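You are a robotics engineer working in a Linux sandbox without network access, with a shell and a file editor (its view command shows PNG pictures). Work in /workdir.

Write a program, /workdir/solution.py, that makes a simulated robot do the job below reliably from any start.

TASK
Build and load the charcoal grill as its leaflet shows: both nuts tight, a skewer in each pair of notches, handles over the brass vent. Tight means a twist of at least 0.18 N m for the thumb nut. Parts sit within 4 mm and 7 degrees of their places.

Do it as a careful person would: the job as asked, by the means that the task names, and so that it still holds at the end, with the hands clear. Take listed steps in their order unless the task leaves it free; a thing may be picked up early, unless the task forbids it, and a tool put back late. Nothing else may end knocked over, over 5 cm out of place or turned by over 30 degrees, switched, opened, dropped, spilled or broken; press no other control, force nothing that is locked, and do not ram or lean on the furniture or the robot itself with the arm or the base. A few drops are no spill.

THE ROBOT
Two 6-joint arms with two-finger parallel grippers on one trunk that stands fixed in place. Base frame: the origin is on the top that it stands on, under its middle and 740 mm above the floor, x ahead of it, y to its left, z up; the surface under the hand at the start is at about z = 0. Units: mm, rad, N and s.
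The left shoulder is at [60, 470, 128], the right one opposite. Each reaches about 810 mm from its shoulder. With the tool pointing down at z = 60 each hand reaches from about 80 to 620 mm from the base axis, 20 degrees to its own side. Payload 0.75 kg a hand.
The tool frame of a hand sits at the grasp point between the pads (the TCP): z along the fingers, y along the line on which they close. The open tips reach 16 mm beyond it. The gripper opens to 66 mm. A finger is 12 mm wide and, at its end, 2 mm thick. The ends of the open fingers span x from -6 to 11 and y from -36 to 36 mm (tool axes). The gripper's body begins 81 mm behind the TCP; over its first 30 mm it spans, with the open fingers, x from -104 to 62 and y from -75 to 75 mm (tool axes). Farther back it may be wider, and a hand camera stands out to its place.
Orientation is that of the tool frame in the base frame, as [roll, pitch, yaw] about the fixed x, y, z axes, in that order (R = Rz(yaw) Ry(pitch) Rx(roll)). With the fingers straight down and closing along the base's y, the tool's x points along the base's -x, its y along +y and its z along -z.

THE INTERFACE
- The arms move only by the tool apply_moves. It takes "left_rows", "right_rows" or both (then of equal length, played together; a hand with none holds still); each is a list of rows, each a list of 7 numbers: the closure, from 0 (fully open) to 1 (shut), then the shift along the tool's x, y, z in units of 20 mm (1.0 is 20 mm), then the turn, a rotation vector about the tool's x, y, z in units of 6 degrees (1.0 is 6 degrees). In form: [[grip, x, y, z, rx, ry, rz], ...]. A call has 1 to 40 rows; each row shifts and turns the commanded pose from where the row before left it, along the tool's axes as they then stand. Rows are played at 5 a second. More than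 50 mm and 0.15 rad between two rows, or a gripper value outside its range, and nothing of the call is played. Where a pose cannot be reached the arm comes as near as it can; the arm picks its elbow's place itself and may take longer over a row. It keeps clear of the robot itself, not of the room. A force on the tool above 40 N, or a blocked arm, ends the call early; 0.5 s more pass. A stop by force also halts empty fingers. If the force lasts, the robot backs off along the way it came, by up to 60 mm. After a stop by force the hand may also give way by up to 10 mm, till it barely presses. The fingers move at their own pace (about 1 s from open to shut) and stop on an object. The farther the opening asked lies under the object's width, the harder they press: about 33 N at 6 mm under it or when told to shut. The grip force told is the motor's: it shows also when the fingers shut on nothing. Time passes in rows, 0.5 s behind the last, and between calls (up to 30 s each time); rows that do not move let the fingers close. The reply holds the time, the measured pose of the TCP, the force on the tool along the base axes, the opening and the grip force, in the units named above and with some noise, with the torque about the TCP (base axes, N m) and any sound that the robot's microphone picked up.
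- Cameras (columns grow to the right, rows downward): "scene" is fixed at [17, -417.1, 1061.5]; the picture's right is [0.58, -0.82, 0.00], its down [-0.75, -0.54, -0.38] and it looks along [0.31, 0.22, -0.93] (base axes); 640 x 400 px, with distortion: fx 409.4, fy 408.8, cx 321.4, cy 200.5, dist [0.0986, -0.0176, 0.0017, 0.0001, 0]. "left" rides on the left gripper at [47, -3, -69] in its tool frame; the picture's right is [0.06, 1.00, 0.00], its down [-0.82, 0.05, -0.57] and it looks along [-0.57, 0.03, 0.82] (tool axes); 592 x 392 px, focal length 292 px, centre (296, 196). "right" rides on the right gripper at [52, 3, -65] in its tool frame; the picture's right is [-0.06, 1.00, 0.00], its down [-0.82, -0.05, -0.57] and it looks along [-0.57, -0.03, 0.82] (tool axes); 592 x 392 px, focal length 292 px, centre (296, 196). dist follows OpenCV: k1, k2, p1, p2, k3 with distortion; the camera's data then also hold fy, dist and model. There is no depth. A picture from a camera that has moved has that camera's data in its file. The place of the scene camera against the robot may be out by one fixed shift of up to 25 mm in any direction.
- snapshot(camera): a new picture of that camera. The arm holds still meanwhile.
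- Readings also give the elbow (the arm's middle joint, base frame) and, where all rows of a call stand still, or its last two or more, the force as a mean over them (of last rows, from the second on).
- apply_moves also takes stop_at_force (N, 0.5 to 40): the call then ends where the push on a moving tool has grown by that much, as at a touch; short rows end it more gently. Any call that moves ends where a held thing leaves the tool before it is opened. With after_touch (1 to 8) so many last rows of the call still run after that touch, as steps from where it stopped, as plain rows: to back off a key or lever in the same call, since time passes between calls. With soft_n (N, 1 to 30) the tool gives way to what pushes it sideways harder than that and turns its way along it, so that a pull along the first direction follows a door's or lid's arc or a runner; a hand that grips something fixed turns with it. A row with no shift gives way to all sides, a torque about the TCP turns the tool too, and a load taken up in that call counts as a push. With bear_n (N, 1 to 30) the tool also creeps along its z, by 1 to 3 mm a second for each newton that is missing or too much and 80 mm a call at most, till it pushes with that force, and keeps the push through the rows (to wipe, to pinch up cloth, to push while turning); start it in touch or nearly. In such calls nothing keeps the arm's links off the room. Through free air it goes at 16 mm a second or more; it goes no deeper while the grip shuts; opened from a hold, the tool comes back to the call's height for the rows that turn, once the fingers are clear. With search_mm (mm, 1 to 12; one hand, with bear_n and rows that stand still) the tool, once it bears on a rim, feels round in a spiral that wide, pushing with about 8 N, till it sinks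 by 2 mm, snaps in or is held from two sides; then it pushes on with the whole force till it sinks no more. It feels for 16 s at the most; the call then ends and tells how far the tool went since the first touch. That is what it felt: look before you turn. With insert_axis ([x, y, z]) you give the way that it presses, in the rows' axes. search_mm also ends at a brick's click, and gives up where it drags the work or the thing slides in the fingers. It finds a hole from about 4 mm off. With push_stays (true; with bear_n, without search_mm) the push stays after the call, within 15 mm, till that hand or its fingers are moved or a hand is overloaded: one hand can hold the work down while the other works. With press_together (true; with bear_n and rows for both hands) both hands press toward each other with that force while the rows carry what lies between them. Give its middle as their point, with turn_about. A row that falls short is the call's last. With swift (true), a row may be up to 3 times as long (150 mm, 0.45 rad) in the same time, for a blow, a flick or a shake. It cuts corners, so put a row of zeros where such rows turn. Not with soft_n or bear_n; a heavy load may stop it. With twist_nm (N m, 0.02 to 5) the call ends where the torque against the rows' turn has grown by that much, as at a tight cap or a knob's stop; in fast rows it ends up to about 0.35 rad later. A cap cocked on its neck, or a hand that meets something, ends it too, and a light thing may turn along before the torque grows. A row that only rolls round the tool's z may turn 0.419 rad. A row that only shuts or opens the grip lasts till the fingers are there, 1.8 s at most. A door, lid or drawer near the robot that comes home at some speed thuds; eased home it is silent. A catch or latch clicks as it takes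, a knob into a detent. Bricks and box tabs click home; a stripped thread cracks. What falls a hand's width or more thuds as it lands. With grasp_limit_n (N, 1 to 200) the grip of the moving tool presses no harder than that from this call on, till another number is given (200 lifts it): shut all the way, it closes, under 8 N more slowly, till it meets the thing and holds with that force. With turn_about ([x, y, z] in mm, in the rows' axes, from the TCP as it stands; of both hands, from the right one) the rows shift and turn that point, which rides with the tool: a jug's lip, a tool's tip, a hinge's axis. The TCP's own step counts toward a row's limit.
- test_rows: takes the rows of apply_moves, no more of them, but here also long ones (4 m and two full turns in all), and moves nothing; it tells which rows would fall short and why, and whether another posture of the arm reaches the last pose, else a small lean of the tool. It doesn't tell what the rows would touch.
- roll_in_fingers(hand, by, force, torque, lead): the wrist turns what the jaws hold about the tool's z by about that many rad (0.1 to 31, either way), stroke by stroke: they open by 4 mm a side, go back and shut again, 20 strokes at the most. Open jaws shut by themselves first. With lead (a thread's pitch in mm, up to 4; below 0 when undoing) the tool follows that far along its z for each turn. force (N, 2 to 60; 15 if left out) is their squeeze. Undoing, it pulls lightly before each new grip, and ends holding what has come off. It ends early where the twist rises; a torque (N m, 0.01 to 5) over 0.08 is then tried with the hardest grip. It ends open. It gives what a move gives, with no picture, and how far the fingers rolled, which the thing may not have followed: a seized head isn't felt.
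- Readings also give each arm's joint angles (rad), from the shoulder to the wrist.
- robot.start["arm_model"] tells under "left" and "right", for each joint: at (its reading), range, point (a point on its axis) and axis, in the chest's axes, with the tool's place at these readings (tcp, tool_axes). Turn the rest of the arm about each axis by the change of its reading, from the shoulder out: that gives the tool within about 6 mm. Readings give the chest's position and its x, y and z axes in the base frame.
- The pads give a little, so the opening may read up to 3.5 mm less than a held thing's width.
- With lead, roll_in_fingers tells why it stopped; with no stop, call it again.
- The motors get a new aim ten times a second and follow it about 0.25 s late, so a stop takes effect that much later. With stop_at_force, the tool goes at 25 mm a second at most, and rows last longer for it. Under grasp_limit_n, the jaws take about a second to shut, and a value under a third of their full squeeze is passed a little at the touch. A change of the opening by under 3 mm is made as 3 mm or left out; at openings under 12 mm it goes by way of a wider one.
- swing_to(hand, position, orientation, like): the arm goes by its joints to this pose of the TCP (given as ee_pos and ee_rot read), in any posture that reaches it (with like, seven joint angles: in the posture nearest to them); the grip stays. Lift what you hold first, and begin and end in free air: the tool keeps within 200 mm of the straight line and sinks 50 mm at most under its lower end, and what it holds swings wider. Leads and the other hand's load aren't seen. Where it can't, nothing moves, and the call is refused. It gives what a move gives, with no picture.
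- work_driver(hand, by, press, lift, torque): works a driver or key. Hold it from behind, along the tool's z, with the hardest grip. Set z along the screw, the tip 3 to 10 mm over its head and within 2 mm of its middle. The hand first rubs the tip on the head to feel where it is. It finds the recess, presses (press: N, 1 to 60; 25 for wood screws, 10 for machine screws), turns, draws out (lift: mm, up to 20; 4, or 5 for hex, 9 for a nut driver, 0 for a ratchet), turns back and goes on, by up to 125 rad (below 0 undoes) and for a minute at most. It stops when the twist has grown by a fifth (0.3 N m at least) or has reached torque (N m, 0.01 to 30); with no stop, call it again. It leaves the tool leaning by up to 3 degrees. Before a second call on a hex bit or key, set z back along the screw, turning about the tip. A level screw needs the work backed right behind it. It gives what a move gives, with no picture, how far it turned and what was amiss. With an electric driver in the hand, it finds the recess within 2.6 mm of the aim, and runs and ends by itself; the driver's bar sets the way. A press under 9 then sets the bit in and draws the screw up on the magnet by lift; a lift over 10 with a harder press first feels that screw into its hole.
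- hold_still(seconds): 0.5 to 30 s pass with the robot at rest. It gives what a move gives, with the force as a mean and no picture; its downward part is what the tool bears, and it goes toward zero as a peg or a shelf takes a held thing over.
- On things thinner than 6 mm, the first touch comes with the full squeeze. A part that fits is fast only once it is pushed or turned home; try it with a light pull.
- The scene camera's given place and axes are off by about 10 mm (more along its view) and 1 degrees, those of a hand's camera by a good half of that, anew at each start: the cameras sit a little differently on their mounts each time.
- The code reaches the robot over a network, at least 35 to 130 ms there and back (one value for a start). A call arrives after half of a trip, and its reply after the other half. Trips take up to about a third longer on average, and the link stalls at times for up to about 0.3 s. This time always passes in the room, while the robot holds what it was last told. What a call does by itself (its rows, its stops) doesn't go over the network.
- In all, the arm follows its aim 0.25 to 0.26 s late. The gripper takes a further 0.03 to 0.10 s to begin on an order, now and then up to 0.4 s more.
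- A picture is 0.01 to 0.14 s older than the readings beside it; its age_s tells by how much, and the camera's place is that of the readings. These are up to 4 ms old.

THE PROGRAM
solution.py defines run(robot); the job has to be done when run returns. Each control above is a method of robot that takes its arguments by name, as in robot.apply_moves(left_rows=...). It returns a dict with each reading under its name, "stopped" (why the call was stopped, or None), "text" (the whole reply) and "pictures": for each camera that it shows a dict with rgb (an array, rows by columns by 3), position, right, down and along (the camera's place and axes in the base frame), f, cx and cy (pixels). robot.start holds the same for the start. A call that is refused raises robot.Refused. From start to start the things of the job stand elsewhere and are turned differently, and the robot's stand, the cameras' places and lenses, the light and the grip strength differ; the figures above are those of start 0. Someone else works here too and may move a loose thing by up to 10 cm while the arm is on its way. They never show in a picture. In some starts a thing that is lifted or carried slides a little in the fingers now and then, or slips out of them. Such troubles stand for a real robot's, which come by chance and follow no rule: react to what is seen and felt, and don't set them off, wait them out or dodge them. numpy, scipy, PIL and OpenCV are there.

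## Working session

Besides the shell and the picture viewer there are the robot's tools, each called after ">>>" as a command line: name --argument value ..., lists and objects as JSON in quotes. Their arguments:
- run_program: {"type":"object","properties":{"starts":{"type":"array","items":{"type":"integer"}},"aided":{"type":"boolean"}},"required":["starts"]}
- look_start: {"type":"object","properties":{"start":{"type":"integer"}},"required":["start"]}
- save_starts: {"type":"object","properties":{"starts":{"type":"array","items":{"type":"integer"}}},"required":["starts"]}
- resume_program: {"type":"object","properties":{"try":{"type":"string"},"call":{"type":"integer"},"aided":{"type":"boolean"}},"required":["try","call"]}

Start 0 reads:
time_s: 0.0
left_ee_pos: [351.1, 35.0, 232.1]
left_ee_rot: [3.14, 0.0, 3.136]
left_ft_force: [-0.3, -0.3, -1.1]
left_wrist_torque: [-0.02, -0.08, 0.01]
left_opening: 66.1
left_finger_force: 0.2
left_joint angles: [0.981, 0.82, 0.0, 0.257, 0.0, 2.068, 0.976]
left_elbow: [203.9, 254.0, 288.8]
right_ee_pos: [347.1, -230.1, 229.6]
right_ee_rot: [-3.133, -0.012, -3.136]
right_ft_force: [0.3, -0.2, 0.0]
right_wrist_torque: [0.01, -0.01, -0.01]
right_opening: 66.1
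right_finger_force: 0.1
right_joint angles: [0.695, 0.059, 0.0, 1.494, 0.002, 1.604, 0.689]
right_elbow: [118.9, -421.1, 424.1]
chest position: [-0.0, 0.0, 128.0]
chest axes: [[1.0, 0.0, 0.0], [0.0, 1.0, 0.0], [0.0, 0.0, 1.0]]
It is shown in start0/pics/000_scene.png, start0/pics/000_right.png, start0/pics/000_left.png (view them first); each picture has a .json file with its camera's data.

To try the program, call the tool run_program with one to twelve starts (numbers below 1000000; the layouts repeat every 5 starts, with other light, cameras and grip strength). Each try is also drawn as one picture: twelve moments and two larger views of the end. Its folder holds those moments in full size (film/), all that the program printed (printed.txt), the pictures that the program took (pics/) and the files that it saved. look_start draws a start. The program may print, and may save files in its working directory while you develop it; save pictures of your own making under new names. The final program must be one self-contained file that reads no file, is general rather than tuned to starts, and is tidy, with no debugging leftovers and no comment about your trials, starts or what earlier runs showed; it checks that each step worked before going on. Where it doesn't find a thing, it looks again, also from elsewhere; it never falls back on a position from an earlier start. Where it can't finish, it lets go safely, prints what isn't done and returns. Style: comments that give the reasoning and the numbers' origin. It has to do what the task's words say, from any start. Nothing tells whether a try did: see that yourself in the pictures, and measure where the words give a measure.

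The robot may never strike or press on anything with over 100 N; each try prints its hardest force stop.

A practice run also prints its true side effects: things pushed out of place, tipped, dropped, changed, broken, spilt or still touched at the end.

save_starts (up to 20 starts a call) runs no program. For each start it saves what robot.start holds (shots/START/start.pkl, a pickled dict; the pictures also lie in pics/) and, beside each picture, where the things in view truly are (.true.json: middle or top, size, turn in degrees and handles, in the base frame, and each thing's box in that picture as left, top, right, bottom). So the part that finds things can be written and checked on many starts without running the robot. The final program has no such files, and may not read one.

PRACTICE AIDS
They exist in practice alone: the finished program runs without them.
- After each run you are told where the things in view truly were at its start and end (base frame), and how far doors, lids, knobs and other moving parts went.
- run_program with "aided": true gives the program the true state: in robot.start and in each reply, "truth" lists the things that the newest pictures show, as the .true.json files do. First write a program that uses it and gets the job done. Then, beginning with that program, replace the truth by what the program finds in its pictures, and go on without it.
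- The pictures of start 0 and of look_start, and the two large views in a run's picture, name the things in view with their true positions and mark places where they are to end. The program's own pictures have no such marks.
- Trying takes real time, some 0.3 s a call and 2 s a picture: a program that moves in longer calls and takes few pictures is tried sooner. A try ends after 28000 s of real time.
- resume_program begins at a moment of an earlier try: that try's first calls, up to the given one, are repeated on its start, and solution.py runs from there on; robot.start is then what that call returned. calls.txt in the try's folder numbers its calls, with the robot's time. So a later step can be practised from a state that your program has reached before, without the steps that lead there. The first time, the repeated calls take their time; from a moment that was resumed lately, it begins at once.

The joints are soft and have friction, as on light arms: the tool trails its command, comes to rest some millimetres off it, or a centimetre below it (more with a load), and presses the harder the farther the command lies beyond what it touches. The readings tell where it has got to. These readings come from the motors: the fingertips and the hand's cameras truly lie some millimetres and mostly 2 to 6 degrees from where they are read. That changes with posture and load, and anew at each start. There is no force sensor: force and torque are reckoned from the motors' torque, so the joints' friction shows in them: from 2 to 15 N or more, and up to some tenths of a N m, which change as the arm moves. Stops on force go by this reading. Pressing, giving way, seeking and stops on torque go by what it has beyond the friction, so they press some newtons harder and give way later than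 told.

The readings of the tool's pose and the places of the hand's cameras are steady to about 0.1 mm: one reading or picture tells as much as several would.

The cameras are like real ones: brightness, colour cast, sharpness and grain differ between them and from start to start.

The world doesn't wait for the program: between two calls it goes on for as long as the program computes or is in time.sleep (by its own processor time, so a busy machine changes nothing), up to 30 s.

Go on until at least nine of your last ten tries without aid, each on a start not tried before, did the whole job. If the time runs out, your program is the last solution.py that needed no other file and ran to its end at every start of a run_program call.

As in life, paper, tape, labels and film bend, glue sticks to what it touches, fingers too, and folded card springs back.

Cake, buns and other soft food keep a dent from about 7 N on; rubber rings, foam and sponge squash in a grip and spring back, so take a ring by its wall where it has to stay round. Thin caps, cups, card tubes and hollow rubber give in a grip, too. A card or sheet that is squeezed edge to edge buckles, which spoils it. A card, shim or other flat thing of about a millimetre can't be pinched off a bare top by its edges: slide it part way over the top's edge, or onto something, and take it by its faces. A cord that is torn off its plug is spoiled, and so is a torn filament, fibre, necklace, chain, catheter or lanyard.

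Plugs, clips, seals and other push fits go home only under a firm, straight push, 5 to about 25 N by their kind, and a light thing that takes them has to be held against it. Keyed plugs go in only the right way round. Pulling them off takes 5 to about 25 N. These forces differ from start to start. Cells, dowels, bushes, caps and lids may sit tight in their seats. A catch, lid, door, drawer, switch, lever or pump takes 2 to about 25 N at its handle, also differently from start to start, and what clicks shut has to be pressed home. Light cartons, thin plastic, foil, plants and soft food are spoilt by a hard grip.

```bash
cd /workdir && ls -laR . | head -50 && cat start0/pics/*.json
```

```text
.:
total 16
drwxr-xr-x  4 agent agent 4096 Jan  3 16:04 .
drwxr-xr-x 22 root  root  4096 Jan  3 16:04 ..
drwxr-xr-x  2 agent agent 4096 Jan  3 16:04 pics
drwxr-xr-x  3 agent agent 4096 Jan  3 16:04 start0

./pics:
total 8
drwxr-xr-x 2 agent agent 4096 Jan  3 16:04 .
drwxr-xr-x 4 agent agent 4096 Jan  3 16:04 ..

./start0:
total 12
drwxr-xr-x 3 agent agent 4096 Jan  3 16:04 .
drwxr-xr-x 4 agent agent 4096 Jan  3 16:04 ..
drwxr-xr-x 2 agent agent 4096 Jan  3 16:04 pics

./start0/pics:
total 1044
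drwxr-xr-x 2 agent agent   4096 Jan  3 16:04 .
drwxr-xr-x 3 agent agent   4096 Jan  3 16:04 ..
-rw-r--r-- 1 agent agent    193 Jan  1  1970 000_left.json
-rw-r--r-- 1 agent agent 382114 Jan  1  1970 000_left.png
-rw-r--r-- 1 agent agent    198 Jan  1  1970 000_right.json
-rw-r--r-- 1 agent agent 277318 Jan  1  1970 000_right.png
-rw-r--r-- 1 agent agent    268 Jan  1  1970 000_scene.json
-rw-r--r-- 1 agent agent 384372 Jan  1  1970 000_scene.png
{"position": [302.4, 32.4, 300.2], "right": [-0.0557, 0.9984, 0.002], "down": [0.8175, 0.0444, 0.5742], "along": [0.5733, 0.0336, -0.8187], "f": 291.5, "cx": 296.0, "cy": 196.0, "age_s": 0.029}{"position": [296.6, -226.8, 296.4], "right": [0.0533, 0.9985, -0.0102], "down": [0.8243, -0.0382, 0.5648], "along": [0.5636, -0.0385, -0.8252], "f": 291.5, "cx": 296.0, "cy": 196.0, "age_s": 0.022}{"position": [17.0, -417.1, 1061.5], "right": [0.579, -0.8153, 0.0], "down": [-0.7542, -0.5356, -0.3799], "along": [0.3098, 0.22, -0.925], "f": 409.4, "cx": 321.4, "cy": 200.5, "fy": 408.8, "dist": [0.0986, -0.0176, 0.0017, 0.0001, 0], "model": "radial", "age_s": 0.1}
```

View /workdir/start0/pics/000_scene.png

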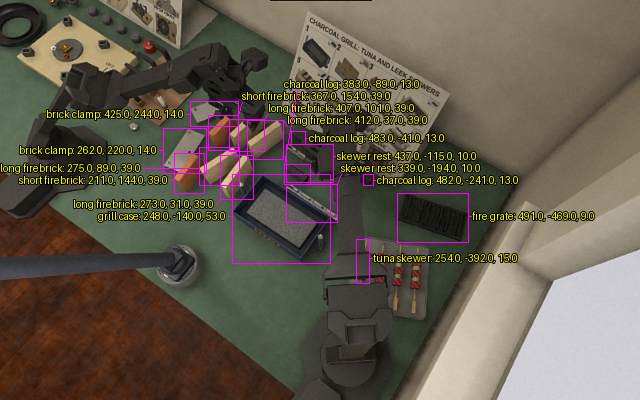

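View /workdir/start0/pics/000_right.png

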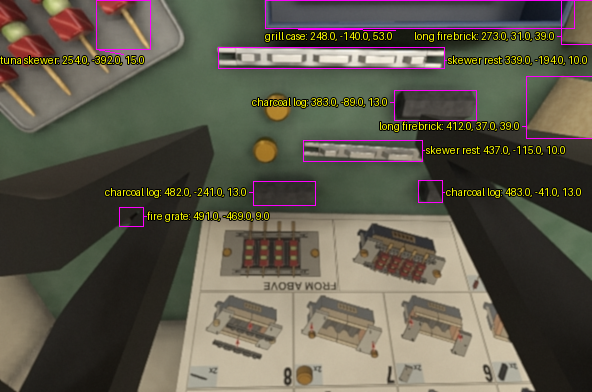

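View /workdir/start0/pics/000_left.png

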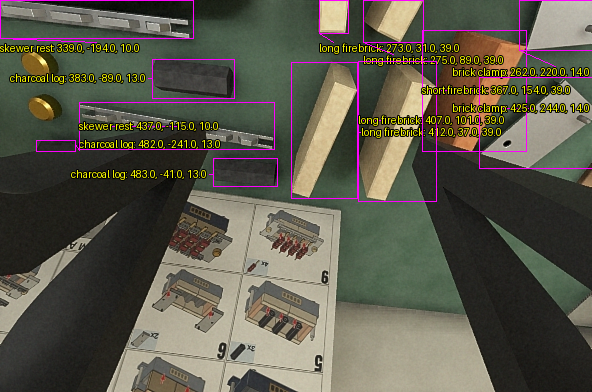

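>>> save_starts --starts '[0,1,2,3,4,5,6,7,8,9,10,11,12,13,14,15,16,17,18,19]'

```text
shots/0: start.pkl, pics/000_scene.true.json, pics/000_right.true.json, pics/000_left.true.json
shots/1: start.pkl, pics/000_scene.true.json, pics/000_right.true.json, pics/000_left.true.json
shots/2: start.pkl, pics/000_scene.true.json, pics/000_right.true.json, pics/000_left.true.json
shots/3: start.pkl, pics/000_scene.true.json, pics/000_right.true.json, pics/000_left.true.json
shots/4: start.pkl, pics/000_scene.true.json, pics/000_right.true.json, pics/000_left.true.json
shots/5: start.pkl, pics/000_scene.true.json, pics/000_right.true.json, pics/000_left.true.json
shots/6: start.pkl, pics/000_scene.true.json, pics/000_right.true.json, pics/000_left.true.json
shots/7: start.pkl, pics/000_scene.true.json, pics/000_right.true.json, pics/000_left.true.json
shots/8: start.pkl, pics/000_scene.true.json, pics/000_right.true.json, pics/000_left.true.json
shots/9: start.pkl, pics/000_scene.true.json, pics/000_right.true.json, pics/000_left.true.json
shots/10: start.pkl, pics/000_scene.true.json, pics/000_right.true.json, pics/000_left.true.json
shots/11: start.pkl, pics/000_scene.true.json, pics/000_right.true.json, pics/000_left.true.json
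shots/12: start.pkl, pics/000_scene.true.json, pics/000_right.true.json, pics/000_left.true.json
shots/13: start.pkl, pics/000_scene.true.json, pics/000_right.true.json, pics/000_left.true.json
shots/14: start.pkl, pics/000_scene.true.json, pics/000_right.true.json, pics/000_left.true.json
shots/15: start.pkl, pics/000_scene.true.json, pics/000_right.true.json, pics/000_left.true.json
shots/16: start.pkl, pics/000_scene.true.json, pics/000_right.true.json, pics/000_left.true.json
shots/17: start.pkl, pics/000_scene.true.json, pics/000_right.true.json, pics/000_left.true.json
shots/18: start.pkl, pics/000_scene.true.json, pics/000_right.true.json, pics/000_left.true.json
shots/19: start.pkl, pics/000_scene.true.json, pics/000_right.true.json, pics/000_left.true.json
```

```bash
cd /workdir && ls -R shots | head -40; nproc; free -g; python3 -V; python3 -c "import cv2, scipy, numpy; print(cv2.__version__, scipy.__version__, numpy.__version__)"; pip list 2>/dev/null
```

```text
shots:
0
1
10
11
12
13
14
15
16
17
18
19
2
3
4
5
6
7
8
9

shots/0:
pics
start.pkl

shots/0/pics:
000_left.json
000_left.png
000_left.true.json
000_right.json
000_right.png
000_right.true.json
000_scene.json
000_scene.png
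000_scene.true.json

shots/1:
pics
start.pkl
2
               total        used        free      shared  buff/cache   available
Mem:               3           0           3           0           0           3
Swap:              0           0           0
Python 3.13.15
4.12.0 1.16.1 2.3.5
```

```bash
cd /workdir && for f in shots/0/pics/*.true.json; do echo $f; cat $f; echo; done; python3 -c "
import pickle
d=pickle.load(open('shots/0/start.pkl','rb'))
for k,v in d.items():
    if k!='pictures': print(k, v)
for k,v in d['pictures'].items(): print(k, {a:(b if a!='rgb' else b.shape) for a,b in v.items()})
"
```

```text
shots/0/pics/000_left.true.json
{"time_s": 0.0, "things": [{"name": "grill case", "centre": [248.0, -140.0, 53.0], "size": [272.0, 131.0, 106.0], "yaw": -90.0, "tilt": 0, "foot_top_z": [0.0, 107.0]}, {"name": "long firebrick", "centre": [273.0, 31.0, 39.0], "size": [106.0, 18.0, 78.0], "yaw": 4.0, "tilt": 0, "foot_top_z": [0.0, 78.0], "box": [319, 0, 348, 33]}, {"name": "long firebrick", "centre": [275.0, 89.0, 39.0], "size": [106.0, 18.0, 78.0], "yaw": -18.0, "tilt": 0, "foot_top_z": [0.0, 78.0], "box": [363, 0, 423, 42]}, {"name": "long firebrick", "centre": [412.0, 37.0, 39.0], "size": [106.0, 18.0, 78.0], "yaw": -14.0, "tilt": 0, "foot_top_z": [0.0, 78.0], "box": [291, 62, 357, 198]}, {"name": "long firebrick", "centre": [407.0, 101.0, 39.0], "size": [106.0, 18.0, 78.0], "yaw": -6.0, "tilt": 0, "foot_top_z": [0.0, 78.0], "box": [358, 61, 436, 201]}, {"name": "short firebrick", "centre": [211.0, 144.0, 39.0], "size": [86.0, 18.0, 78.0], "yaw": 6.0, "tilt": 0, "foot_top_z": [0.0, 78.0]}, {"name": "short firebrick", "centre": [367.0, 154.0, 39.0], "size": [86.0, 18.0, 78.0], "yaw": -2.0, "tilt": 0, "foot_top_z": [0.0, 78.0], "box": [422, 30, 526, 151]}, {"name":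 "fire grate", "centre": [491.0, -469.0, 9.0], "size": [173.0, 83.0, 18.0], "yaw": -76.0, "tilt": 0, "foot_top_z": [0.0, 18.0]}, {"name": "charcoal log", "centre": [483.0, -41.0, 13.0], "size": [30.0, 70.0, 26.0], "yaw": 0.0, "tilt": 0, "foot_top_z": [0.0, 26.0], "box": [213, 158, 277, 186]}, {"name": "charcoal log", "centre": [383.0, -89.0, 13.0], "size": [30.0, 70.0, 26.0], "yaw": -1.0, "tilt": 0, "foot_top_z": [0.0, 26.0], "box": [152, 59, 234, 98]}, {"name": "charcoal log", "centre": [482.0, -241.0, 13.0], "size": [30.0, 70.0, 26.0], "yaw": 0.0, "tilt": 0, "foot_top_z": [0.0, 26.0], "box": [36, 140, 75, 151]}, {"name": "brick clamp", "centre": [262.0, 220.0, 14.0], "size": [55.0, 133.0, 27.0], "yaw": -80.0, "tilt": 0, "foot_top_z": [0.0, 27.0], "box": [519, 0, 592, 50]}, {"name": "brick clamp", "centre": [425.0, 244.0, 14.0], "size": [55.0, 133.0, 27.0], "yaw": -118.0, "tilt": 0, "foot_top_z": [0.0, 27.0], "box": [479, 77, 592, 168]}, {"name": "skewer rest", "centre": [339.0, -194.0, 10.0], "size": [208.0, 14.0, 20.0], "yaw": -91.0, "tilt": 0, "foot_top_z": [0.0, 20.0], "box": [0, 0, 193, 38]}, {"name": "skewer rest", "centre": [437.0, -115.0, 10.0], "size": [208.0, 14.0, 20.0], "yaw": -94.0, "tilt": 0, "foot_top_z": [0.0, 20.0], "box": [79, 102, 274, 149]}, {"name": "tuna skewer", "centre": [254.0, -392.0, 15.0], "size": [23.0, 168.0, 21.0], "yaw": -65.0, "tilt": 0, "foot_top_z": [4.0, 25.0]}]}
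shots/0/pics/000_right.true.json
{"time_s": 0.0, "things": [{"name": "grill case", "centre": [248.0, -140.0, 53.0], "size": [272.0, 131.0, 106.0], "yaw": -90.0, "tilt": 0, "foot_top_z": [0.0, 107.0], "box": [265, 0, 574, 28]}, {"name": "long firebrick", "centre": [273.0, 31.0, 39.0], "size": [106.0, 18.0, 78.0], "yaw": 4.0, "tilt": 0, "foot_top_z": [0.0, 78.0], "box": [561, 0, 592, 44]}, {"name": "long firebrick", "centre": [275.0, 89.0, 39.0], "size": [106.0, 18.0, 78.0], "yaw": -18.0, "tilt": 0, "foot_top_z": [0.0, 78.0]}, {"name": "long firebrick", "centre": [412.0, 37.0, 39.0], "size": [106.0, 18.0, 78.0], "yaw": -14.0, "tilt": 0, "foot_top_z": [0.0, 78.0], "box": [526, 76, 592, 138]}, {"name": "long firebrick", "centre": [407.0, 101.0, 39.0], "size": [106.0, 18.0, 78.0], "yaw": -6.0, "tilt": 0, "foot_top_z": [0.0, 78.0]}, {"name": "short firebrick", "centre": [211.0, 144.0, 39.0], "size": [86.0, 18.0, 78.0], "yaw": 6.0, "tilt": 0, "foot_top_z": [0.0, 78.0]}, {"name": "short firebrick", "centre": [367.0, 154.0, 39.0], "size": [86.0, 18.0, 78.0], "yaw": -2.0, "tilt": 0, "foot_top_z": [0.0, 78.0]}, {"name": "fire grate", "centre": [491.0, -469.0, 9.0], "size": [173.0, 83.0, 18.0], "yaw": -76.0, "tilt": 0, "foot_top_z": [0.0, 18.0], "box": [119, 207, 143, 226]}, {"name": "charcoal log", "centre": [483.0, -41.0, 13.0], "size": [30.0, 70.0, 26.0], "yaw": 0.0, "tilt": 0, "foot_top_z": [0.0, 26.0], "box": [418, 180, 442, 202]}, {"name": "charcoal log", "centre": [383.0, -89.0, 13.0], "size": [30.0, 70.0, 26.0], "yaw": -1.0, "tilt": 0, "foot_top_z": [0.0, 26.0], "box": [394, 90, 476, 120]}, {"name": "charcoal log", "centre": [482.0, -241.0, 13.0], "size": [30.0, 70.0, 26.0], "yaw": 0.0, "tilt": 0, "foot_top_z": [0.0, 26.0], "box": [253, 181, 315, 205]}, {"name": "brick clamp",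 "centre": [262.0, 220.0, 14.0], "size": [55.0, 133.0, 27.0], "yaw": -80.0, "tilt": 0, "foot_top_z": [0.0, 27.0]}, {"name": "brick clamp", "centre": [425.0, 244.0, 14.0], "size": [55.0, 133.0, 27.0], "yaw": -118.0, "tilt": 0, "foot_top_z": [0.0, 27.0]}, {"name": "skewer rest", "centre": [339.0, -194.0, 10.0], "size": [208.0, 14.0, 20.0], "yaw": -91.0, "tilt": 0, "foot_top_z": [0.0, 20.0], "box": [218, 47, 444, 68]}, {"name": "skewer rest", "centre": [437.0, -115.0, 10.0], "size": [208.0, 14.0, 20.0], "yaw": -94.0, "tilt": 0, "foot_top_z": [0.0, 20.0], "box": [303, 140, 422, 161]}, {"name": "tuna skewer", "centre": [254.0, -392.0, 15.0], "size": [23.0, 168.0, 21.0], "yaw": -65.0, "tilt": 0, "foot_top_z": [4.0, 25.0], "box": [96, 0, 150, 49]}]}
shots/0/pics/000_scene.true.json
{"time_s": 0.0, "things": [{"name": "grill case", "centre": [248.0, -140.0, 53.0], "size": [272.0, 131.0, 106.0], "yaw": -90.0, "tilt": 0, "foot_top_z": [0.0, 107.0], "box": [232, 174, 330, 263]}, {"name": "long firebrick", "centre": [273.0, 31.0, 39.0], "size": [106.0, 18.0, 78.0], "yaw": 4.0, "tilt": 0, "foot_top_z": [0.0, 78.0], "box": [220, 155, 253, 199]}, {"name": "long firebrick", "centre": [275.0, 89.0, 39.0], "size": [106.0, 18.0, 78.0], "yaw": -18.0, "tilt": 0, "foot_top_z": [0.0, 78.0], "box": [199, 147, 239, 185]}, {"name": "long firebrick", "centre": [412.0, 37.0, 39.0], "size": [106.0, 18.0, 78.0], "yaw": -14.0, "tilt": 0, "foot_top_z": [0.0, 78.0], "box": [247, 120, 283, 159]}, {"name": "long firebrick", "centre": [407.0, 101.0, 39.0], "size": [106.0, 18.0, 78.0], "yaw": -6.0, "tilt": 0, "foot_top_z": [0.0, 78.0], "box": [229, 119, 264, 151]}, {"name": "short firebrick", "centre": [211.0, 144.0, 39.0], "size": [86.0, 18.0, 78.0], "yaw": 6.0, "tilt": 0, "foot_top_z": [0.0, 78.0], "box":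 [174, 153, 204, 193]}, {"name": "short firebrick", "centre": [367.0, 154.0, 39.0], "size": [86.0, 18.0, 78.0], "yaw": -2.0, "tilt": 0, "foot_top_z": [0.0, 78.0], "box": [208, 115, 238, 150]}, {"name": "fire grate", "centre": [491.0, -469.0, 9.0], "size": [173.0, 83.0, 18.0], "yaw": -76.0, "tilt": 0, "foot_top_z": [0.0, 18.0], "box": [397, 193, 468, 242]}, {"name": "charcoal log", "centre": [483.0, -41.0, 13.0], "size": [30.0, 70.0, 26.0], "yaw": 0.0, "tilt": 0, "foot_top_z": [0.0, 26.0], "box": [291, 131, 305, 144]}, {"name": "charcoal log", "centre": [383.0, -89.0, 13.0], "size": [30.0, 70.0, 26.0], "yaw": -1.0, "tilt": 0, "foot_top_z": [0.0, 26.0], "box": [284, 164, 310, 184]}, {"name": "charcoal log", "centre": [482.0, -241.0, 13.0], "size": [30.0, 70.0, 26.0], "yaw": 0.0, "tilt": 0, "foot_top_z": [0.0, 26.0], "box": [363, 174, 373, 185]}, {"name": "brick clamp", "centre": [262.0, 220.0, 14.0], "size": [55.0, 133.0, 27.0], "yaw": -80.0, "tilt": 0, "foot_top_z": [0.0, 27.0], "box": [163, 128, 206, 173]}, {"name": "brick clamp", "centre": [425.0, 244.0, 14.0], "size": [55.0, 133.0, 27.0], "yaw": -118.0, "tilt": 0, "foot_top_z": [0.0, 27.0], "box": [190, 101, 238, 126]}, {"name": "skewer rest", "centre": [339.0, -194.0, 10.0], "size": [208.0, 14.0, 20.0], "yaw": -91.0, "tilt": 0, "foot_top_z": [0.0, 20.0], "box": [286, 184, 337, 222]}, {"name": "skewer rest", "centre": [437.0, -115.0, 10.0], "size": [208.0, 14.0, 20.0], "yaw": -94.0, "tilt": 0, "foot_top_z": [0.0, 20.0], "box": [286, 144, 333, 182]}, {"name": "tuna skewer", "centre": [254.0, -392.0, 15.0], "size": [23.0, 168.0, 21.0], "yaw": -65.0, "tilt": 0, "foot_top_z": [4.0, 25.0], "box": [356, 239, 369, 283]}]}
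stopped None
text time_s: 0.0
left_ee_pos: [351.1, 35.0, 232.1]
left_ee_rot: [3.14, 0.0, 3.136]
left_ft_force: [-0.3, -0.3, -1.1]
left_wrist_torque: [-0.02, -0.08, 0.01]
left_opening: 66.1
left_finger_force: 0.2
left_joint angles: [0.981, 0.82, 0.0, 0.257, 0.0, 2.068, 0.976]
left_elbow: [203.9, 254.0, 288.8]
right_ee_pos: [347.1, -230.1, 229.6]
right_ee_rot: [-3.133, -0.012, -3.136]
right_ft_force: [0.3, -0.2, 0.0]
right_wrist_torque: [0.01, -0.01, -0.01]
right_opening: 66.1
right_finger_force: 0.1
right_joint angles: [0.695, 0.059, 0.0, 1.494, 0.002, 1.604, 0.689]
right_elbow: [118.9, -421.1, 424.1]
chest position: [-0.0, 0.0, 128.0]
chest axes: [[1.0, 0.0, 0.0], [0.0, 1.0, 0.0], [0.0, 0.0, 1.0]]
time_s 0.0
left_ee_pos [351.1, 35.0, 232.1]
left_ee_rot [3.14, 0.0, 3.136]
left_ft_force [-0.3, -0.3, -1.1]
left_wrist_torque [-0.02, -0.08, 0.01]
left_opening 66.1
left_finger_force 0.2
left_joint angles [0.981, 0.82, 0.0, 0.257, 0.0, 2.068, 0.976]
left_elbow [203.9, 254.0, 288.8]
right_ee_pos [347.1, -230.1, 229.6]
right_ee_rot [-3.133, -0.012, -3.136]
right_ft_force [0.3, -0.2, 0.0]
right_wrist_torque [0.01, -0.01, -0.01]
right_opening 66.1
right_finger_force 0.1
right_joint angles [0.695, 0.059, 0.0, 1.494, 0.002, 1.604, 0.689]
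right_elbow [118.9, -421.1, 424.1]
chest position [-0.0, 0.0, 128.0]
chest axes [[1.0, 0.0, 0.0], [0.0, 1.0, 0.0], [0.0, 0.0, 1.0]]
arm_model {'left': {'at': [0.9814, 0.81978, 0.0, 0.25621, -0.00017, 2.06822, 0.97494], 'range': [[-3.05433, 3.05433], [-1.81514, 1.22173], [0.0, 0.0], [0.03491, 3.10669], [-3.05433, 3.05433], [-1.8326, 2.19911], [-3.05433, 3.05433]], 'point': [[60.0, 470.0, -48.0], [60.0, 470.0, 0.0], [60.0, 470.0, 0.0], [204.5, 253.9, 161.2], [302.3, 107.6, 256.2], [351.2, 34.4, 303.7], [351.1, 34.7, 198.9]], 'axis': [[0.0, 0.0, -1.0], [0.8313, 0.5559, 0.0], [0.0, 0.0, 0.0], [0.8313, 0.5559, 0.0], [-0.4892, 0.7316, -0.4748], [0.8312, 0.5559, 0.0001], [0.0014, -0.0024, 1.0]], 'slides': [False, False, False, False, False, False, False], 'tcp': [351.0, 34.9, 103.9], 'tool_axes': [[-1.0, 0.0056, 0.0006], [0.0056, 1.0, 0.0024], [-0.0006, 0.0024, -1.0]]}, 'right': {'at': [0.69534, 0.05934, 0.0, 1.49365, 0.00175, 1.60431, 0.68975], 'range': [[-3.05433, 3.05433], [-1.81514, 1.22173], [0.0, 0.0], [0.03491, 3.10669], [-3.05433, 3.05433], [-1.8326, 2.19911], [-3.05433, 3.05433]], 'point': [[60.0, -470.0, -48.0], [60.0, -470.0, 0.0], [60.0, -470.0, 0.0], [119.3, -420.5, 296.0], [272.9, -292.4, 299.5], [349.6, -228.3, 301.3], [348.2, -229.2, 196.6]], 'axis': [[0.0, 0.0, 1.0], [-0.6407, 0.7678, 0.0], [0.0, 0.0, 0.0], [-0.6407, 0.7678, 0.0], [0.7677, 0.6406, 0.0178], [-0.6407, 0.7678, 0.0017], [-0.0132, -0.0087, -0.9999]], 'slides': [False, False, False, False, False, False, False], 'tcp': [347.1, -230.1, 101.6], 'tool_axes': [[-0.9999, -0.0048, 0.0124], [-0.0049, 1.0, -0.0087], [-0.0124, -0.0087, -0.9999]]}}
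scene {'position': array([  17. , -417.1, 1061.5]), 'right': array([ 0.579 , -0.8153,  0.    ]), 'down': array([-0.7542, -0.5356, -0.3799]), 'along': array([ 0.3098,  0.22  , -0.925 ]), 'f': 409.4, 'cx': 321.4, 'cy': 200.5, 'fy': 408.8, 'dist': array([ 0.0986, -0.0176,  0.0017,  0.0001,  0.    ]), 'model': 'radial', 'age_s': 0.1, 'rgb': (400, 640, 3)}
right {'position': array([ 296.6, -226.8,  296.4]), 'right': array([ 0.0533,  0.9985, -0.0102]), 'down': array([ 0.8243, -0.0382,  0.5648]), 'along': array([ 0.5636, -0.0385, -0.8252]), 'f': 291.5, 'cx': 296.0, 'cy': 196.0, 'age_s': 0.022, 'rgb': (392, 592, 3)}
left {'position': array([302.4,  32.4, 300.2]), 'right': array([-0.0557,  0.9984,  0.002 ]), 'down': array([0.8175, 0.0444, 0.5742]), 'along': array([ 0.5733,  0.0336, -0.8187]), 'f': 291.5, 'cx': 296.0, 'cy': 196.0, 'age_s': 0.029, 'rgb': (392, 592, 3)}
```

```bash
cd /workdir && mkdir -p v && python3 -c "
from PIL import Image
im=Image.open('shots/0/pics/000_scene.png'); im.resize((1920,1200),Image.LANCZOS).save('v/a.png')
"
```

```text
(no output)
```

View /workdir/v/a.png

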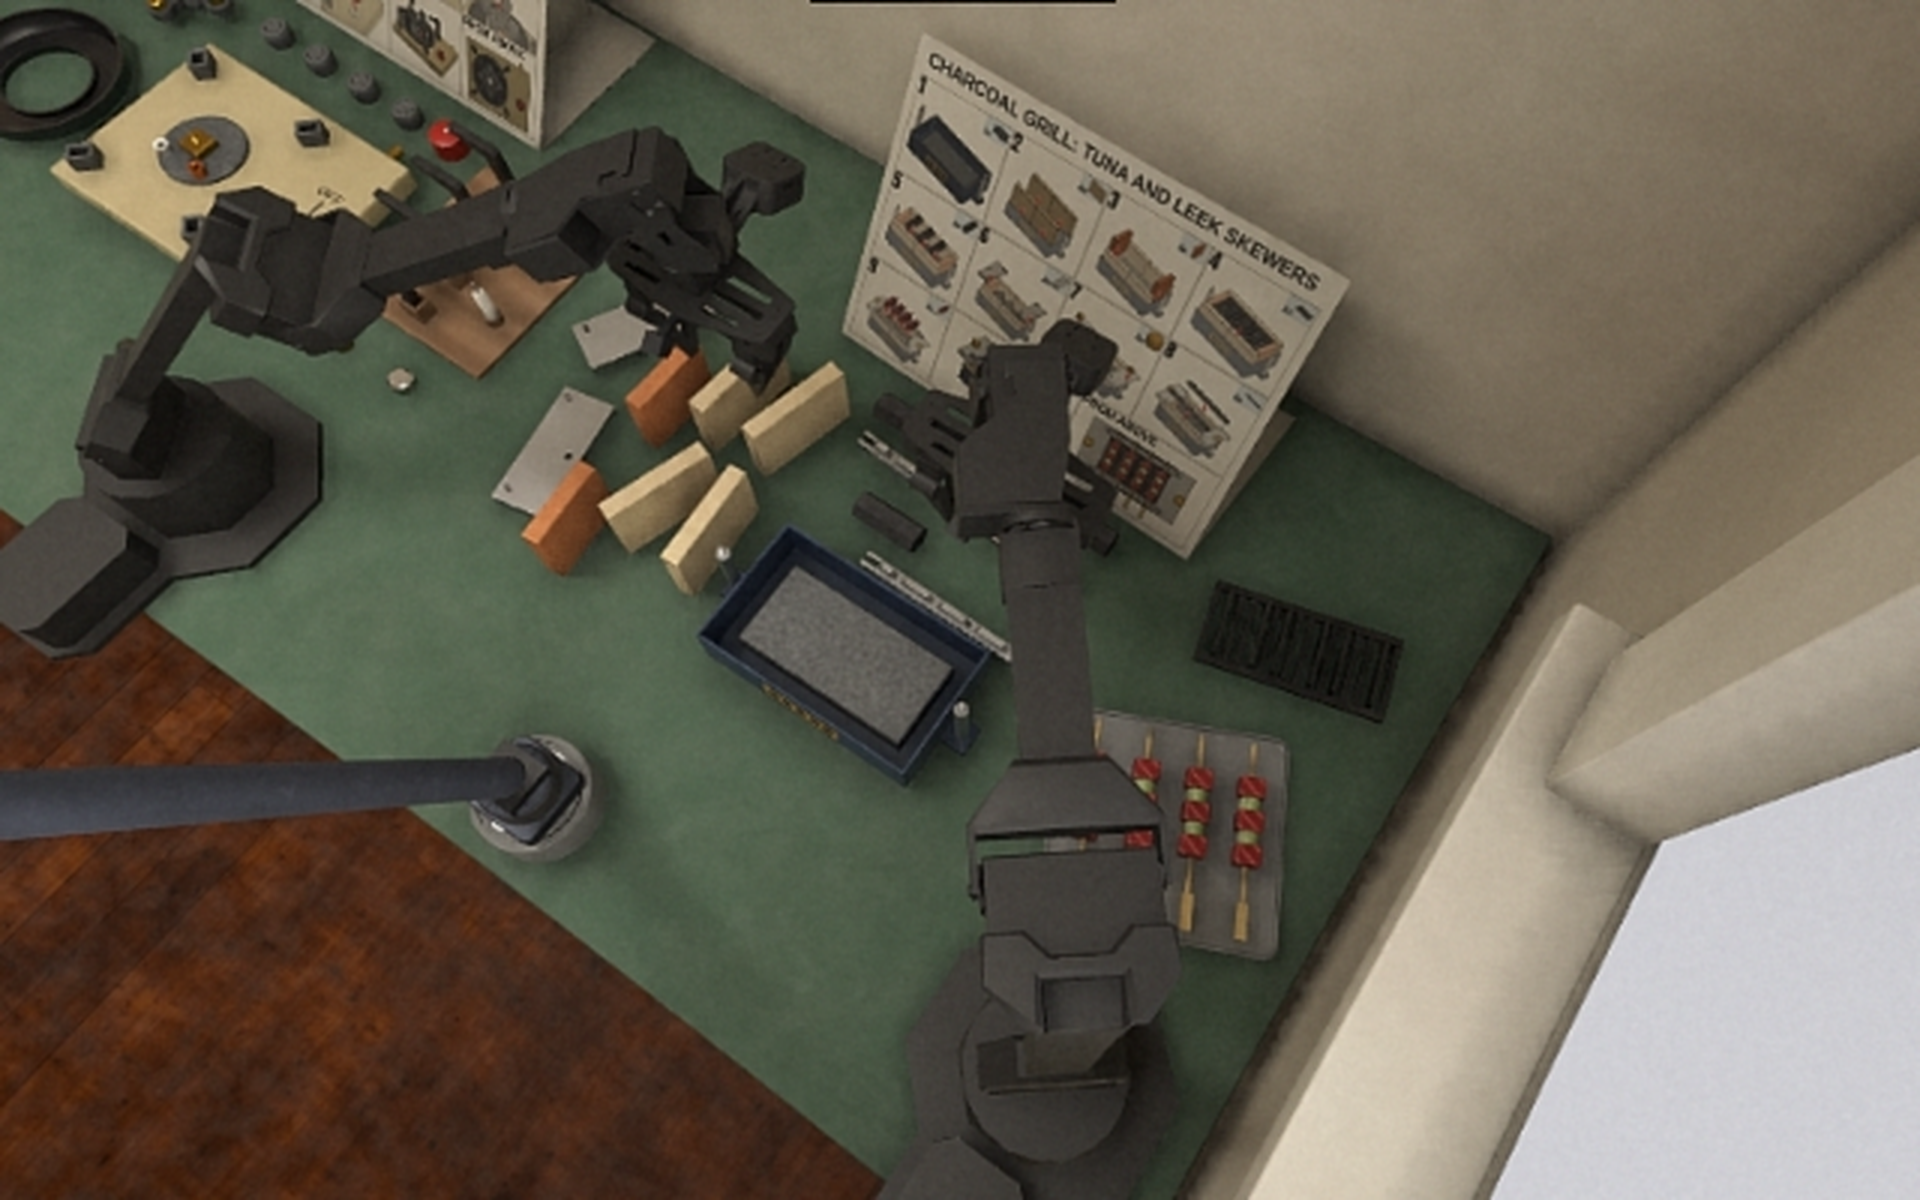

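```bash
cd /workdir && python3 -c "
from PIL import Image
W=Image.new('RGB',(1920,1200))
for i,s in enumerate([1,2,3,4]):
    im=Image.open(f'shots/{s}/pics/000_scene.png').resize((960,600),Image.LANCZOS)
    W.paste(im,((i%2)*960,(i//2)*600))
W.save('v/a.png')
"
python3 - <<'E'
import json
for s in range(10):
    seen={}
    for c in ['scene','left','right']:
        for t in json.load(open(f'/workdir/shots/{s}/pics/000_{c}.true.json'))['things']:
            seen[(t['name'],tuple(t['centre']))]=t
    print('---',s)
    for t in seen.values():
        if s<5 or t['name'] in('grill case',): print({k:v for k,v in t.items() if k not in('box','tilt','foot_top_z')})
E
```

```text
--- 0
{'name': 'grill case', 'centre': [248.0, -140.0, 53.0], 'size': [272.0, 131.0, 106.0], 'yaw': -90.0}
{'name': 'long firebrick', 'centre': [273.0, 31.0, 39.0], 'size': [106.0, 18.0, 78.0], 'yaw': 4.0}
{'name': 'long firebrick', 'centre': [275.0, 89.0, 39.0], 'size': [106.0, 18.0, 78.0], 'yaw': -18.0}
{'name': 'long firebrick', 'centre': [412.0, 37.0, 39.0], 'size': [106.0, 18.0, 78.0], 'yaw': -14.0}
{'name': 'long firebrick', 'centre': [407.0, 101.0, 39.0], 'size': [106.0, 18.0, 78.0], 'yaw': -6.0}
{'name': 'short firebrick', 'centre': [211.0, 144.0, 39.0], 'size': [86.0, 18.0, 78.0], 'yaw': 6.0}
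{'name': 'short firebrick', 'centre': [367.0, 154.0, 39.0], 'size': [86.0, 18.0, 78.0], 'yaw': -2.0}
{'name': 'fire grate', 'centre': [491.0, -469.0, 9.0], 'size': [173.0, 83.0, 18.0], 'yaw': -76.0}
{'name': 'charcoal log', 'centre': [483.0, -41.0, 13.0], 'size': [30.0, 70.0, 26.0], 'yaw': 0.0}
{'name': 'charcoal log', 'centre': [383.0, -89.0, 13.0], 'size': [30.0, 70.0, 26.0], 'yaw': -1.0}
{'name': 'charcoal log', 'centre': [482.0, -241.0, 13.0], 'size': [30.0, 70.0, 26.0], 'yaw': 0.0}
{'name': 'brick clamp', 'centre': [262.0, 220.0, 14.0], 'size': [55.0, 133.0, 27.0], 'yaw': -80.0}
{'name': 'brick clamp', 'centre': [425.0, 244.0, 14.0], 'size': [55.0, 133.0, 27.0], 'yaw': -118.0}
{'name': 'skewer rest', 'centre': [339.0, -194.0, 10.0], 'size': [208.0, 14.0, 20.0], 'yaw': -91.0}
{'name': 'skewer rest', 'centre': [437.0, -115.0, 10.0], 'size': [208.0, 14.0, 20.0], 'yaw': -94.0}
{'name': 'tuna skewer', 'centre': [254.0, -392.0, 15.0], 'size': [23.0, 168.0, 21.0], 'yaw': -65.0}
--- 1
{'name': 'grill case', 'centre': [286.0, -145.0, 53.0], 'size': [272.0, 131.0, 106.0], 'yaw': -78.0}
{'name': 'long firebrick', 'centre': [182.0, 18.0, 39.0], 'size': [106.0, 18.0, 78.0], 'yaw': 6.0}
{'name': 'long firebrick', 'centre': [187.0, 81.0, 39.0], 'size': [106.0, 18.0, 78.0], 'yaw': -29.0}
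{'name': 'long firebrick', 'centre': [460.0, 85.0, 39.0], 'size': [106.0, 18.0, 78.0], 'yaw': -5.0}
{'name': 'long firebrick', 'centre': [365.0, 133.0, 39.0], 'size': [106.0, 18.0, 78.0], 'yaw': 1.0}
{'name': 'short firebrick', 'centre': [159.0, 186.0, 39.0], 'size': [86.0, 18.0, 78.0], 'yaw': 18.0}
{'name': 'short firebrick', 'centre': [437.0, 221.0, 39.0], 'size': [86.0, 18.0, 78.0], 'yaw': -21.0}
{'name': 'fire grate', 'centre': [527.0, -400.0, 9.0], 'size': [173.0, 83.0, 18.0], 'yaw': -82.0}
{'name': 'charcoal log', 'centre': [496.0, 6.0, 13.0], 'size': [30.0, 70.0, 26.0], 'yaw': 5.0}
{'name': 'charcoal log', 'centre': [504.0, -94.0, 13.0], 'size': [30.0, 70.0, 26.0], 'yaw': 5.0}
{'name': 'charcoal log', 'centre': [515.0, -245.0, 13.0], 'size': [30.0, 70.0, 26.0], 'yaw': 20.0}
{'name': 'brick clamp', 'centre': [172.0, 288.0, 14.0], 'size': [55.0, 133.0, 27.0], 'yaw': -65.0}
{'name': 'brick clamp', 'centre': [382.0, 326.0, 14.0], 'size': [55.0, 133.0, 27.0], 'yaw': -87.0}
{'name': 'skewer rest', 'centre': [401.0, -82.0, 10.0], 'size': [208.0, 14.0, 20.0], 'yaw': -79.0}
{'name': 'skewer rest', 'centre': [458.0, -57.0, 10.0], 'size': [208.0, 14.0, 20.0], 'yaw': -88.0}
{'name': 'tuna skewer', 'centre': [350.0, -379.0, 15.0], 'size': [23.0, 168.0, 21.0], 'yaw': -85.0}
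--- 2
{'name': 'grill case', 'centre': [270.0, -140.0, 53.0], 'size': [272.0, 131.0, 106.0], 'yaw': -98.0}
{'name': 'long firebrick', 'centre': [256.0, 42.0, 39.0], 'size': [106.0, 18.0, 78.0], 'yaw': 2.0}
{'name': 'long firebrick', 'centre': [233.0, 103.0, 39.0], 'size': [106.0, 18.0, 78.0], 'yaw': -13.0}
{'name': 'long firebrick', 'centre': [447.0, 47.0, 39.0], 'size': [106.0, 18.0, 78.0], 'yaw': 1.0}
{'name': 'long firebrick', 'centre': [407.0, 100.0, 39.0], 'size': [106.0, 18.0, 78.0], 'yaw': -6.0}
{'name': 'short firebrick', 'centre': [231.0, 154.0, 39.0], 'size': [86.0, 18.0, 78.0], 'yaw': -11.0}
{'name': 'short firebrick', 'centre': [346.0, 173.0, 39.0], 'size': [86.0, 18.0, 78.0], 'yaw': -23.0}
{'name': 'fire grate', 'centre': [459.0, -471.0, 9.0], 'size': [173.0, 83.0, 18.0], 'yaw': -86.0}
{'name': 'charcoal log', 'centre': [497.0, -20.0, 13.0], 'size': [30.0, 70.0, 26.0], 'yaw': 13.0}
{'name': 'charcoal log', 'centre': [489.0, -242.0, 13.0], 'size': [30.0, 70.0, 26.0], 'yaw': -12.0}
{'name': 'brick clamp', 'centre': [194.0, 246.0, 14.0], 'size': [55.0, 133.0, 27.0], 'yaw': -117.0}
{'name': 'brick clamp', 'centre': [589.0, 129.0, 14.0], 'size': [55.0, 133.0, 27.0], 'yaw': -58.0}
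{'name': 'skewer rest', 'centre': [382.0, -158.0, 10.0], 'size': [208.0, 14.0, 20.0], 'yaw': -97.0}
{'name': 'skewer rest', 'centre': [438.0, -165.0, 10.0], 'size': [208.0, 14.0, 20.0], 'yaw': -90.0}
{'name': 'tuna skewer', 'centre': [276.0, -363.0, 15.0], 'size': [23.0, 168.0, 21.0], 'yaw': -89.0}
{'name': 'tuna skewer', 'centre': [277.0, -408.0, 15.0], 'size': [23.0, 168.0, 21.0], 'yaw': -89.0}
--- 3
{'name': 'grill case', 'centre': [259.0, -138.0, 53.0], 'size': [272.0, 131.0, 106.0], 'yaw': -72.0}
{'name': 'long firebrick', 'centre': [181.0, 43.0, 39.0], 'size': [106.0, 18.0, 78.0], 'yaw': -3.0}
{'name': 'long firebrick', 'centre': [207.0, 135.0, 39.0], 'size': [106.0, 18.0, 78.0], 'yaw': -1.0}
{'name': 'long firebrick', 'centre': [419.0, 71.0, 39.0], 'size': [106.0, 18.0, 78.0], 'yaw': 5.0}
{'name': 'long firebrick', 'centre': [367.0, 128.0, 39.0], 'size': [106.0, 18.0, 78.0], 'yaw': 7.0}
{'name': 'short firebrick', 'centre': [281.0, 189.0, 39.0], 'size': [86.0, 18.0, 78.0], 'yaw': -3.0}
{'name': 'short firebrick', 'centre': [393.0, 193.0, 39.0], 'size': [86.0, 18.0, 78.0], 'yaw': 5.0}
{'name': 'fire grate', 'centre': [533.0, -399.0, 9.0], 'size': [173.0, 83.0, 18.0], 'yaw': -97.0}
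{'name': 'charcoal log', 'centre': [491.0, -8.0, 13.0], 'size': [30.0, 70.0, 26.0], 'yaw': 1.0}
{'name': 'charcoal log', 'centre': [494.0, -96.0, 13.0], 'size': [30.0, 70.0, 26.0], 'yaw': 5.0}
{'name': 'charcoal log', 'centre': [507.0, -181.0, 13.0], 'size': [30.0, 70.0, 26.0], 'yaw': 9.0}
{'name': 'brick clamp', 'centre': [273.0, 251.0, 14.0], 'size': [55.0, 133.0, 27.0], 'yaw': -81.0}
{'name': 'brick clamp', 'centre': [457.0, 278.0, 14.0], 'size': [55.0, 133.0, 27.0], 'yaw': -108.0}
{'name': 'skewer rest', 'centre': [382.0, -73.0, 10.0], 'size': [208.0, 14.0, 20.0], 'yaw': -85.0}
{'name': 'skewer rest', 'centre': [448.0, -97.0, 10.0], 'size': [208.0, 14.0, 20.0], 'yaw': -80.0}
{'name': 'tuna skewer', 'centre': [347.0, -354.0, 15.0], 'size': [23.0, 168.0, 21.0], 'yaw': -101.0}
--- 4
{'name': 'grill case', 'centre': [271.0, -159.0, 53.0], 'size': [272.0, 131.0, 106.0], 'yaw': -98.0}
{'name': 'long firebrick', 'centre': [287.0, 47.0, 39.0], 'size': [106.0, 18.0, 78.0], 'yaw': -21.0}
{'name': 'long firebrick', 'centre': [423.0, 56.0, 39.0], 'size': [106.0, 18.0, 78.0], 'yaw': 1.0}
{'name': 'long firebrick', 'centre': [419.0, 111.0, 39.0], 'size': [106.0, 18.0, 78.0], 'yaw': -6.0}
{'name': 'short firebrick', 'centre': [306.0, 122.0, 39.0], 'size': [86.0, 18.0, 78.0], 'yaw': -12.0}
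{'name': 'short firebrick', 'centre': [483.0, 150.0, 39.0], 'size': [86.0, 18.0, 78.0], 'yaw': -2.0}
{'name': 'fire grate', 'centre': [509.0, -459.0, 9.0], 'size': [173.0, 83.0, 18.0], 'yaw': -58.0}
{'name': 'charcoal log', 'centre': [491.0, -27.0, 13.0], 'size': [30.0, 70.0, 26.0], 'yaw': 10.0}
{'name': 'charcoal log', 'centre': [492.0, -137.0, 13.0], 'size': [30.0, 70.0, 26.0], 'yaw': -2.0}
{'name': 'charcoal log', 'centre': [486.0, -267.0, 13.0], 'size': [30.0, 70.0, 26.0], 'yaw': -9.0}
{'name': 'brick clamp', 'centre': [306.0, 261.0, 14.0], 'size': [55.0, 133.0, 27.0], 'yaw': -108.0}
{'name': 'brick clamp', 'centre': [522.0, 247.0, 14.0], 'size': [55.0, 133.0, 27.0], 'yaw': -108.0}
{'name': 'skewer rest', 'centre': [399.0, -93.0, 10.0], 'size': [208.0, 14.0, 20.0], 'yaw': -89.0}
{'name': 'skewer rest', 'centre': [440.0, -94.0, 10.0], 'size': [208.0, 14.0, 20.0], 'yaw': -91.0}
{'name': 'tuna skewer', 'centre': [299.0, -405.0, 15.0], 'size': [23.0, 168.0, 21.0], 'yaw': -92.0}
{'name': 'tuna skewer', 'centre': [297.0, -450.0, 15.0], 'size': [23.0, 168.0, 21.0], 'yaw': -92.0}
--- 5
{'name': 'grill case', 'centre': [248.0, -140.0, 53.0], 'size': [272.0, 131.0, 106.0], 'yaw': -90.0}
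--- 6
{'name': 'grill case', 'centre': [286.0, -145.0, 53.0], 'size': [272.0, 131.0, 106.0], 'yaw': -78.0}
--- 7
{'name': 'grill case', 'centre': [270.0, -140.0, 53.0], 'size': [272.0, 131.0, 106.0], 'yaw': -98.0}
--- 8
{'name': 'grill case', 'centre': [259.0, -138.0, 53.0], 'size': [272.0, 131.0, 106.0], 'yaw': -72.0}
--- 9
{'name': 'grill case', 'centre': [271.0, -159.0, 53.0], 'size': [272.0, 131.0, 106.0], 'yaw': -98.0}
```

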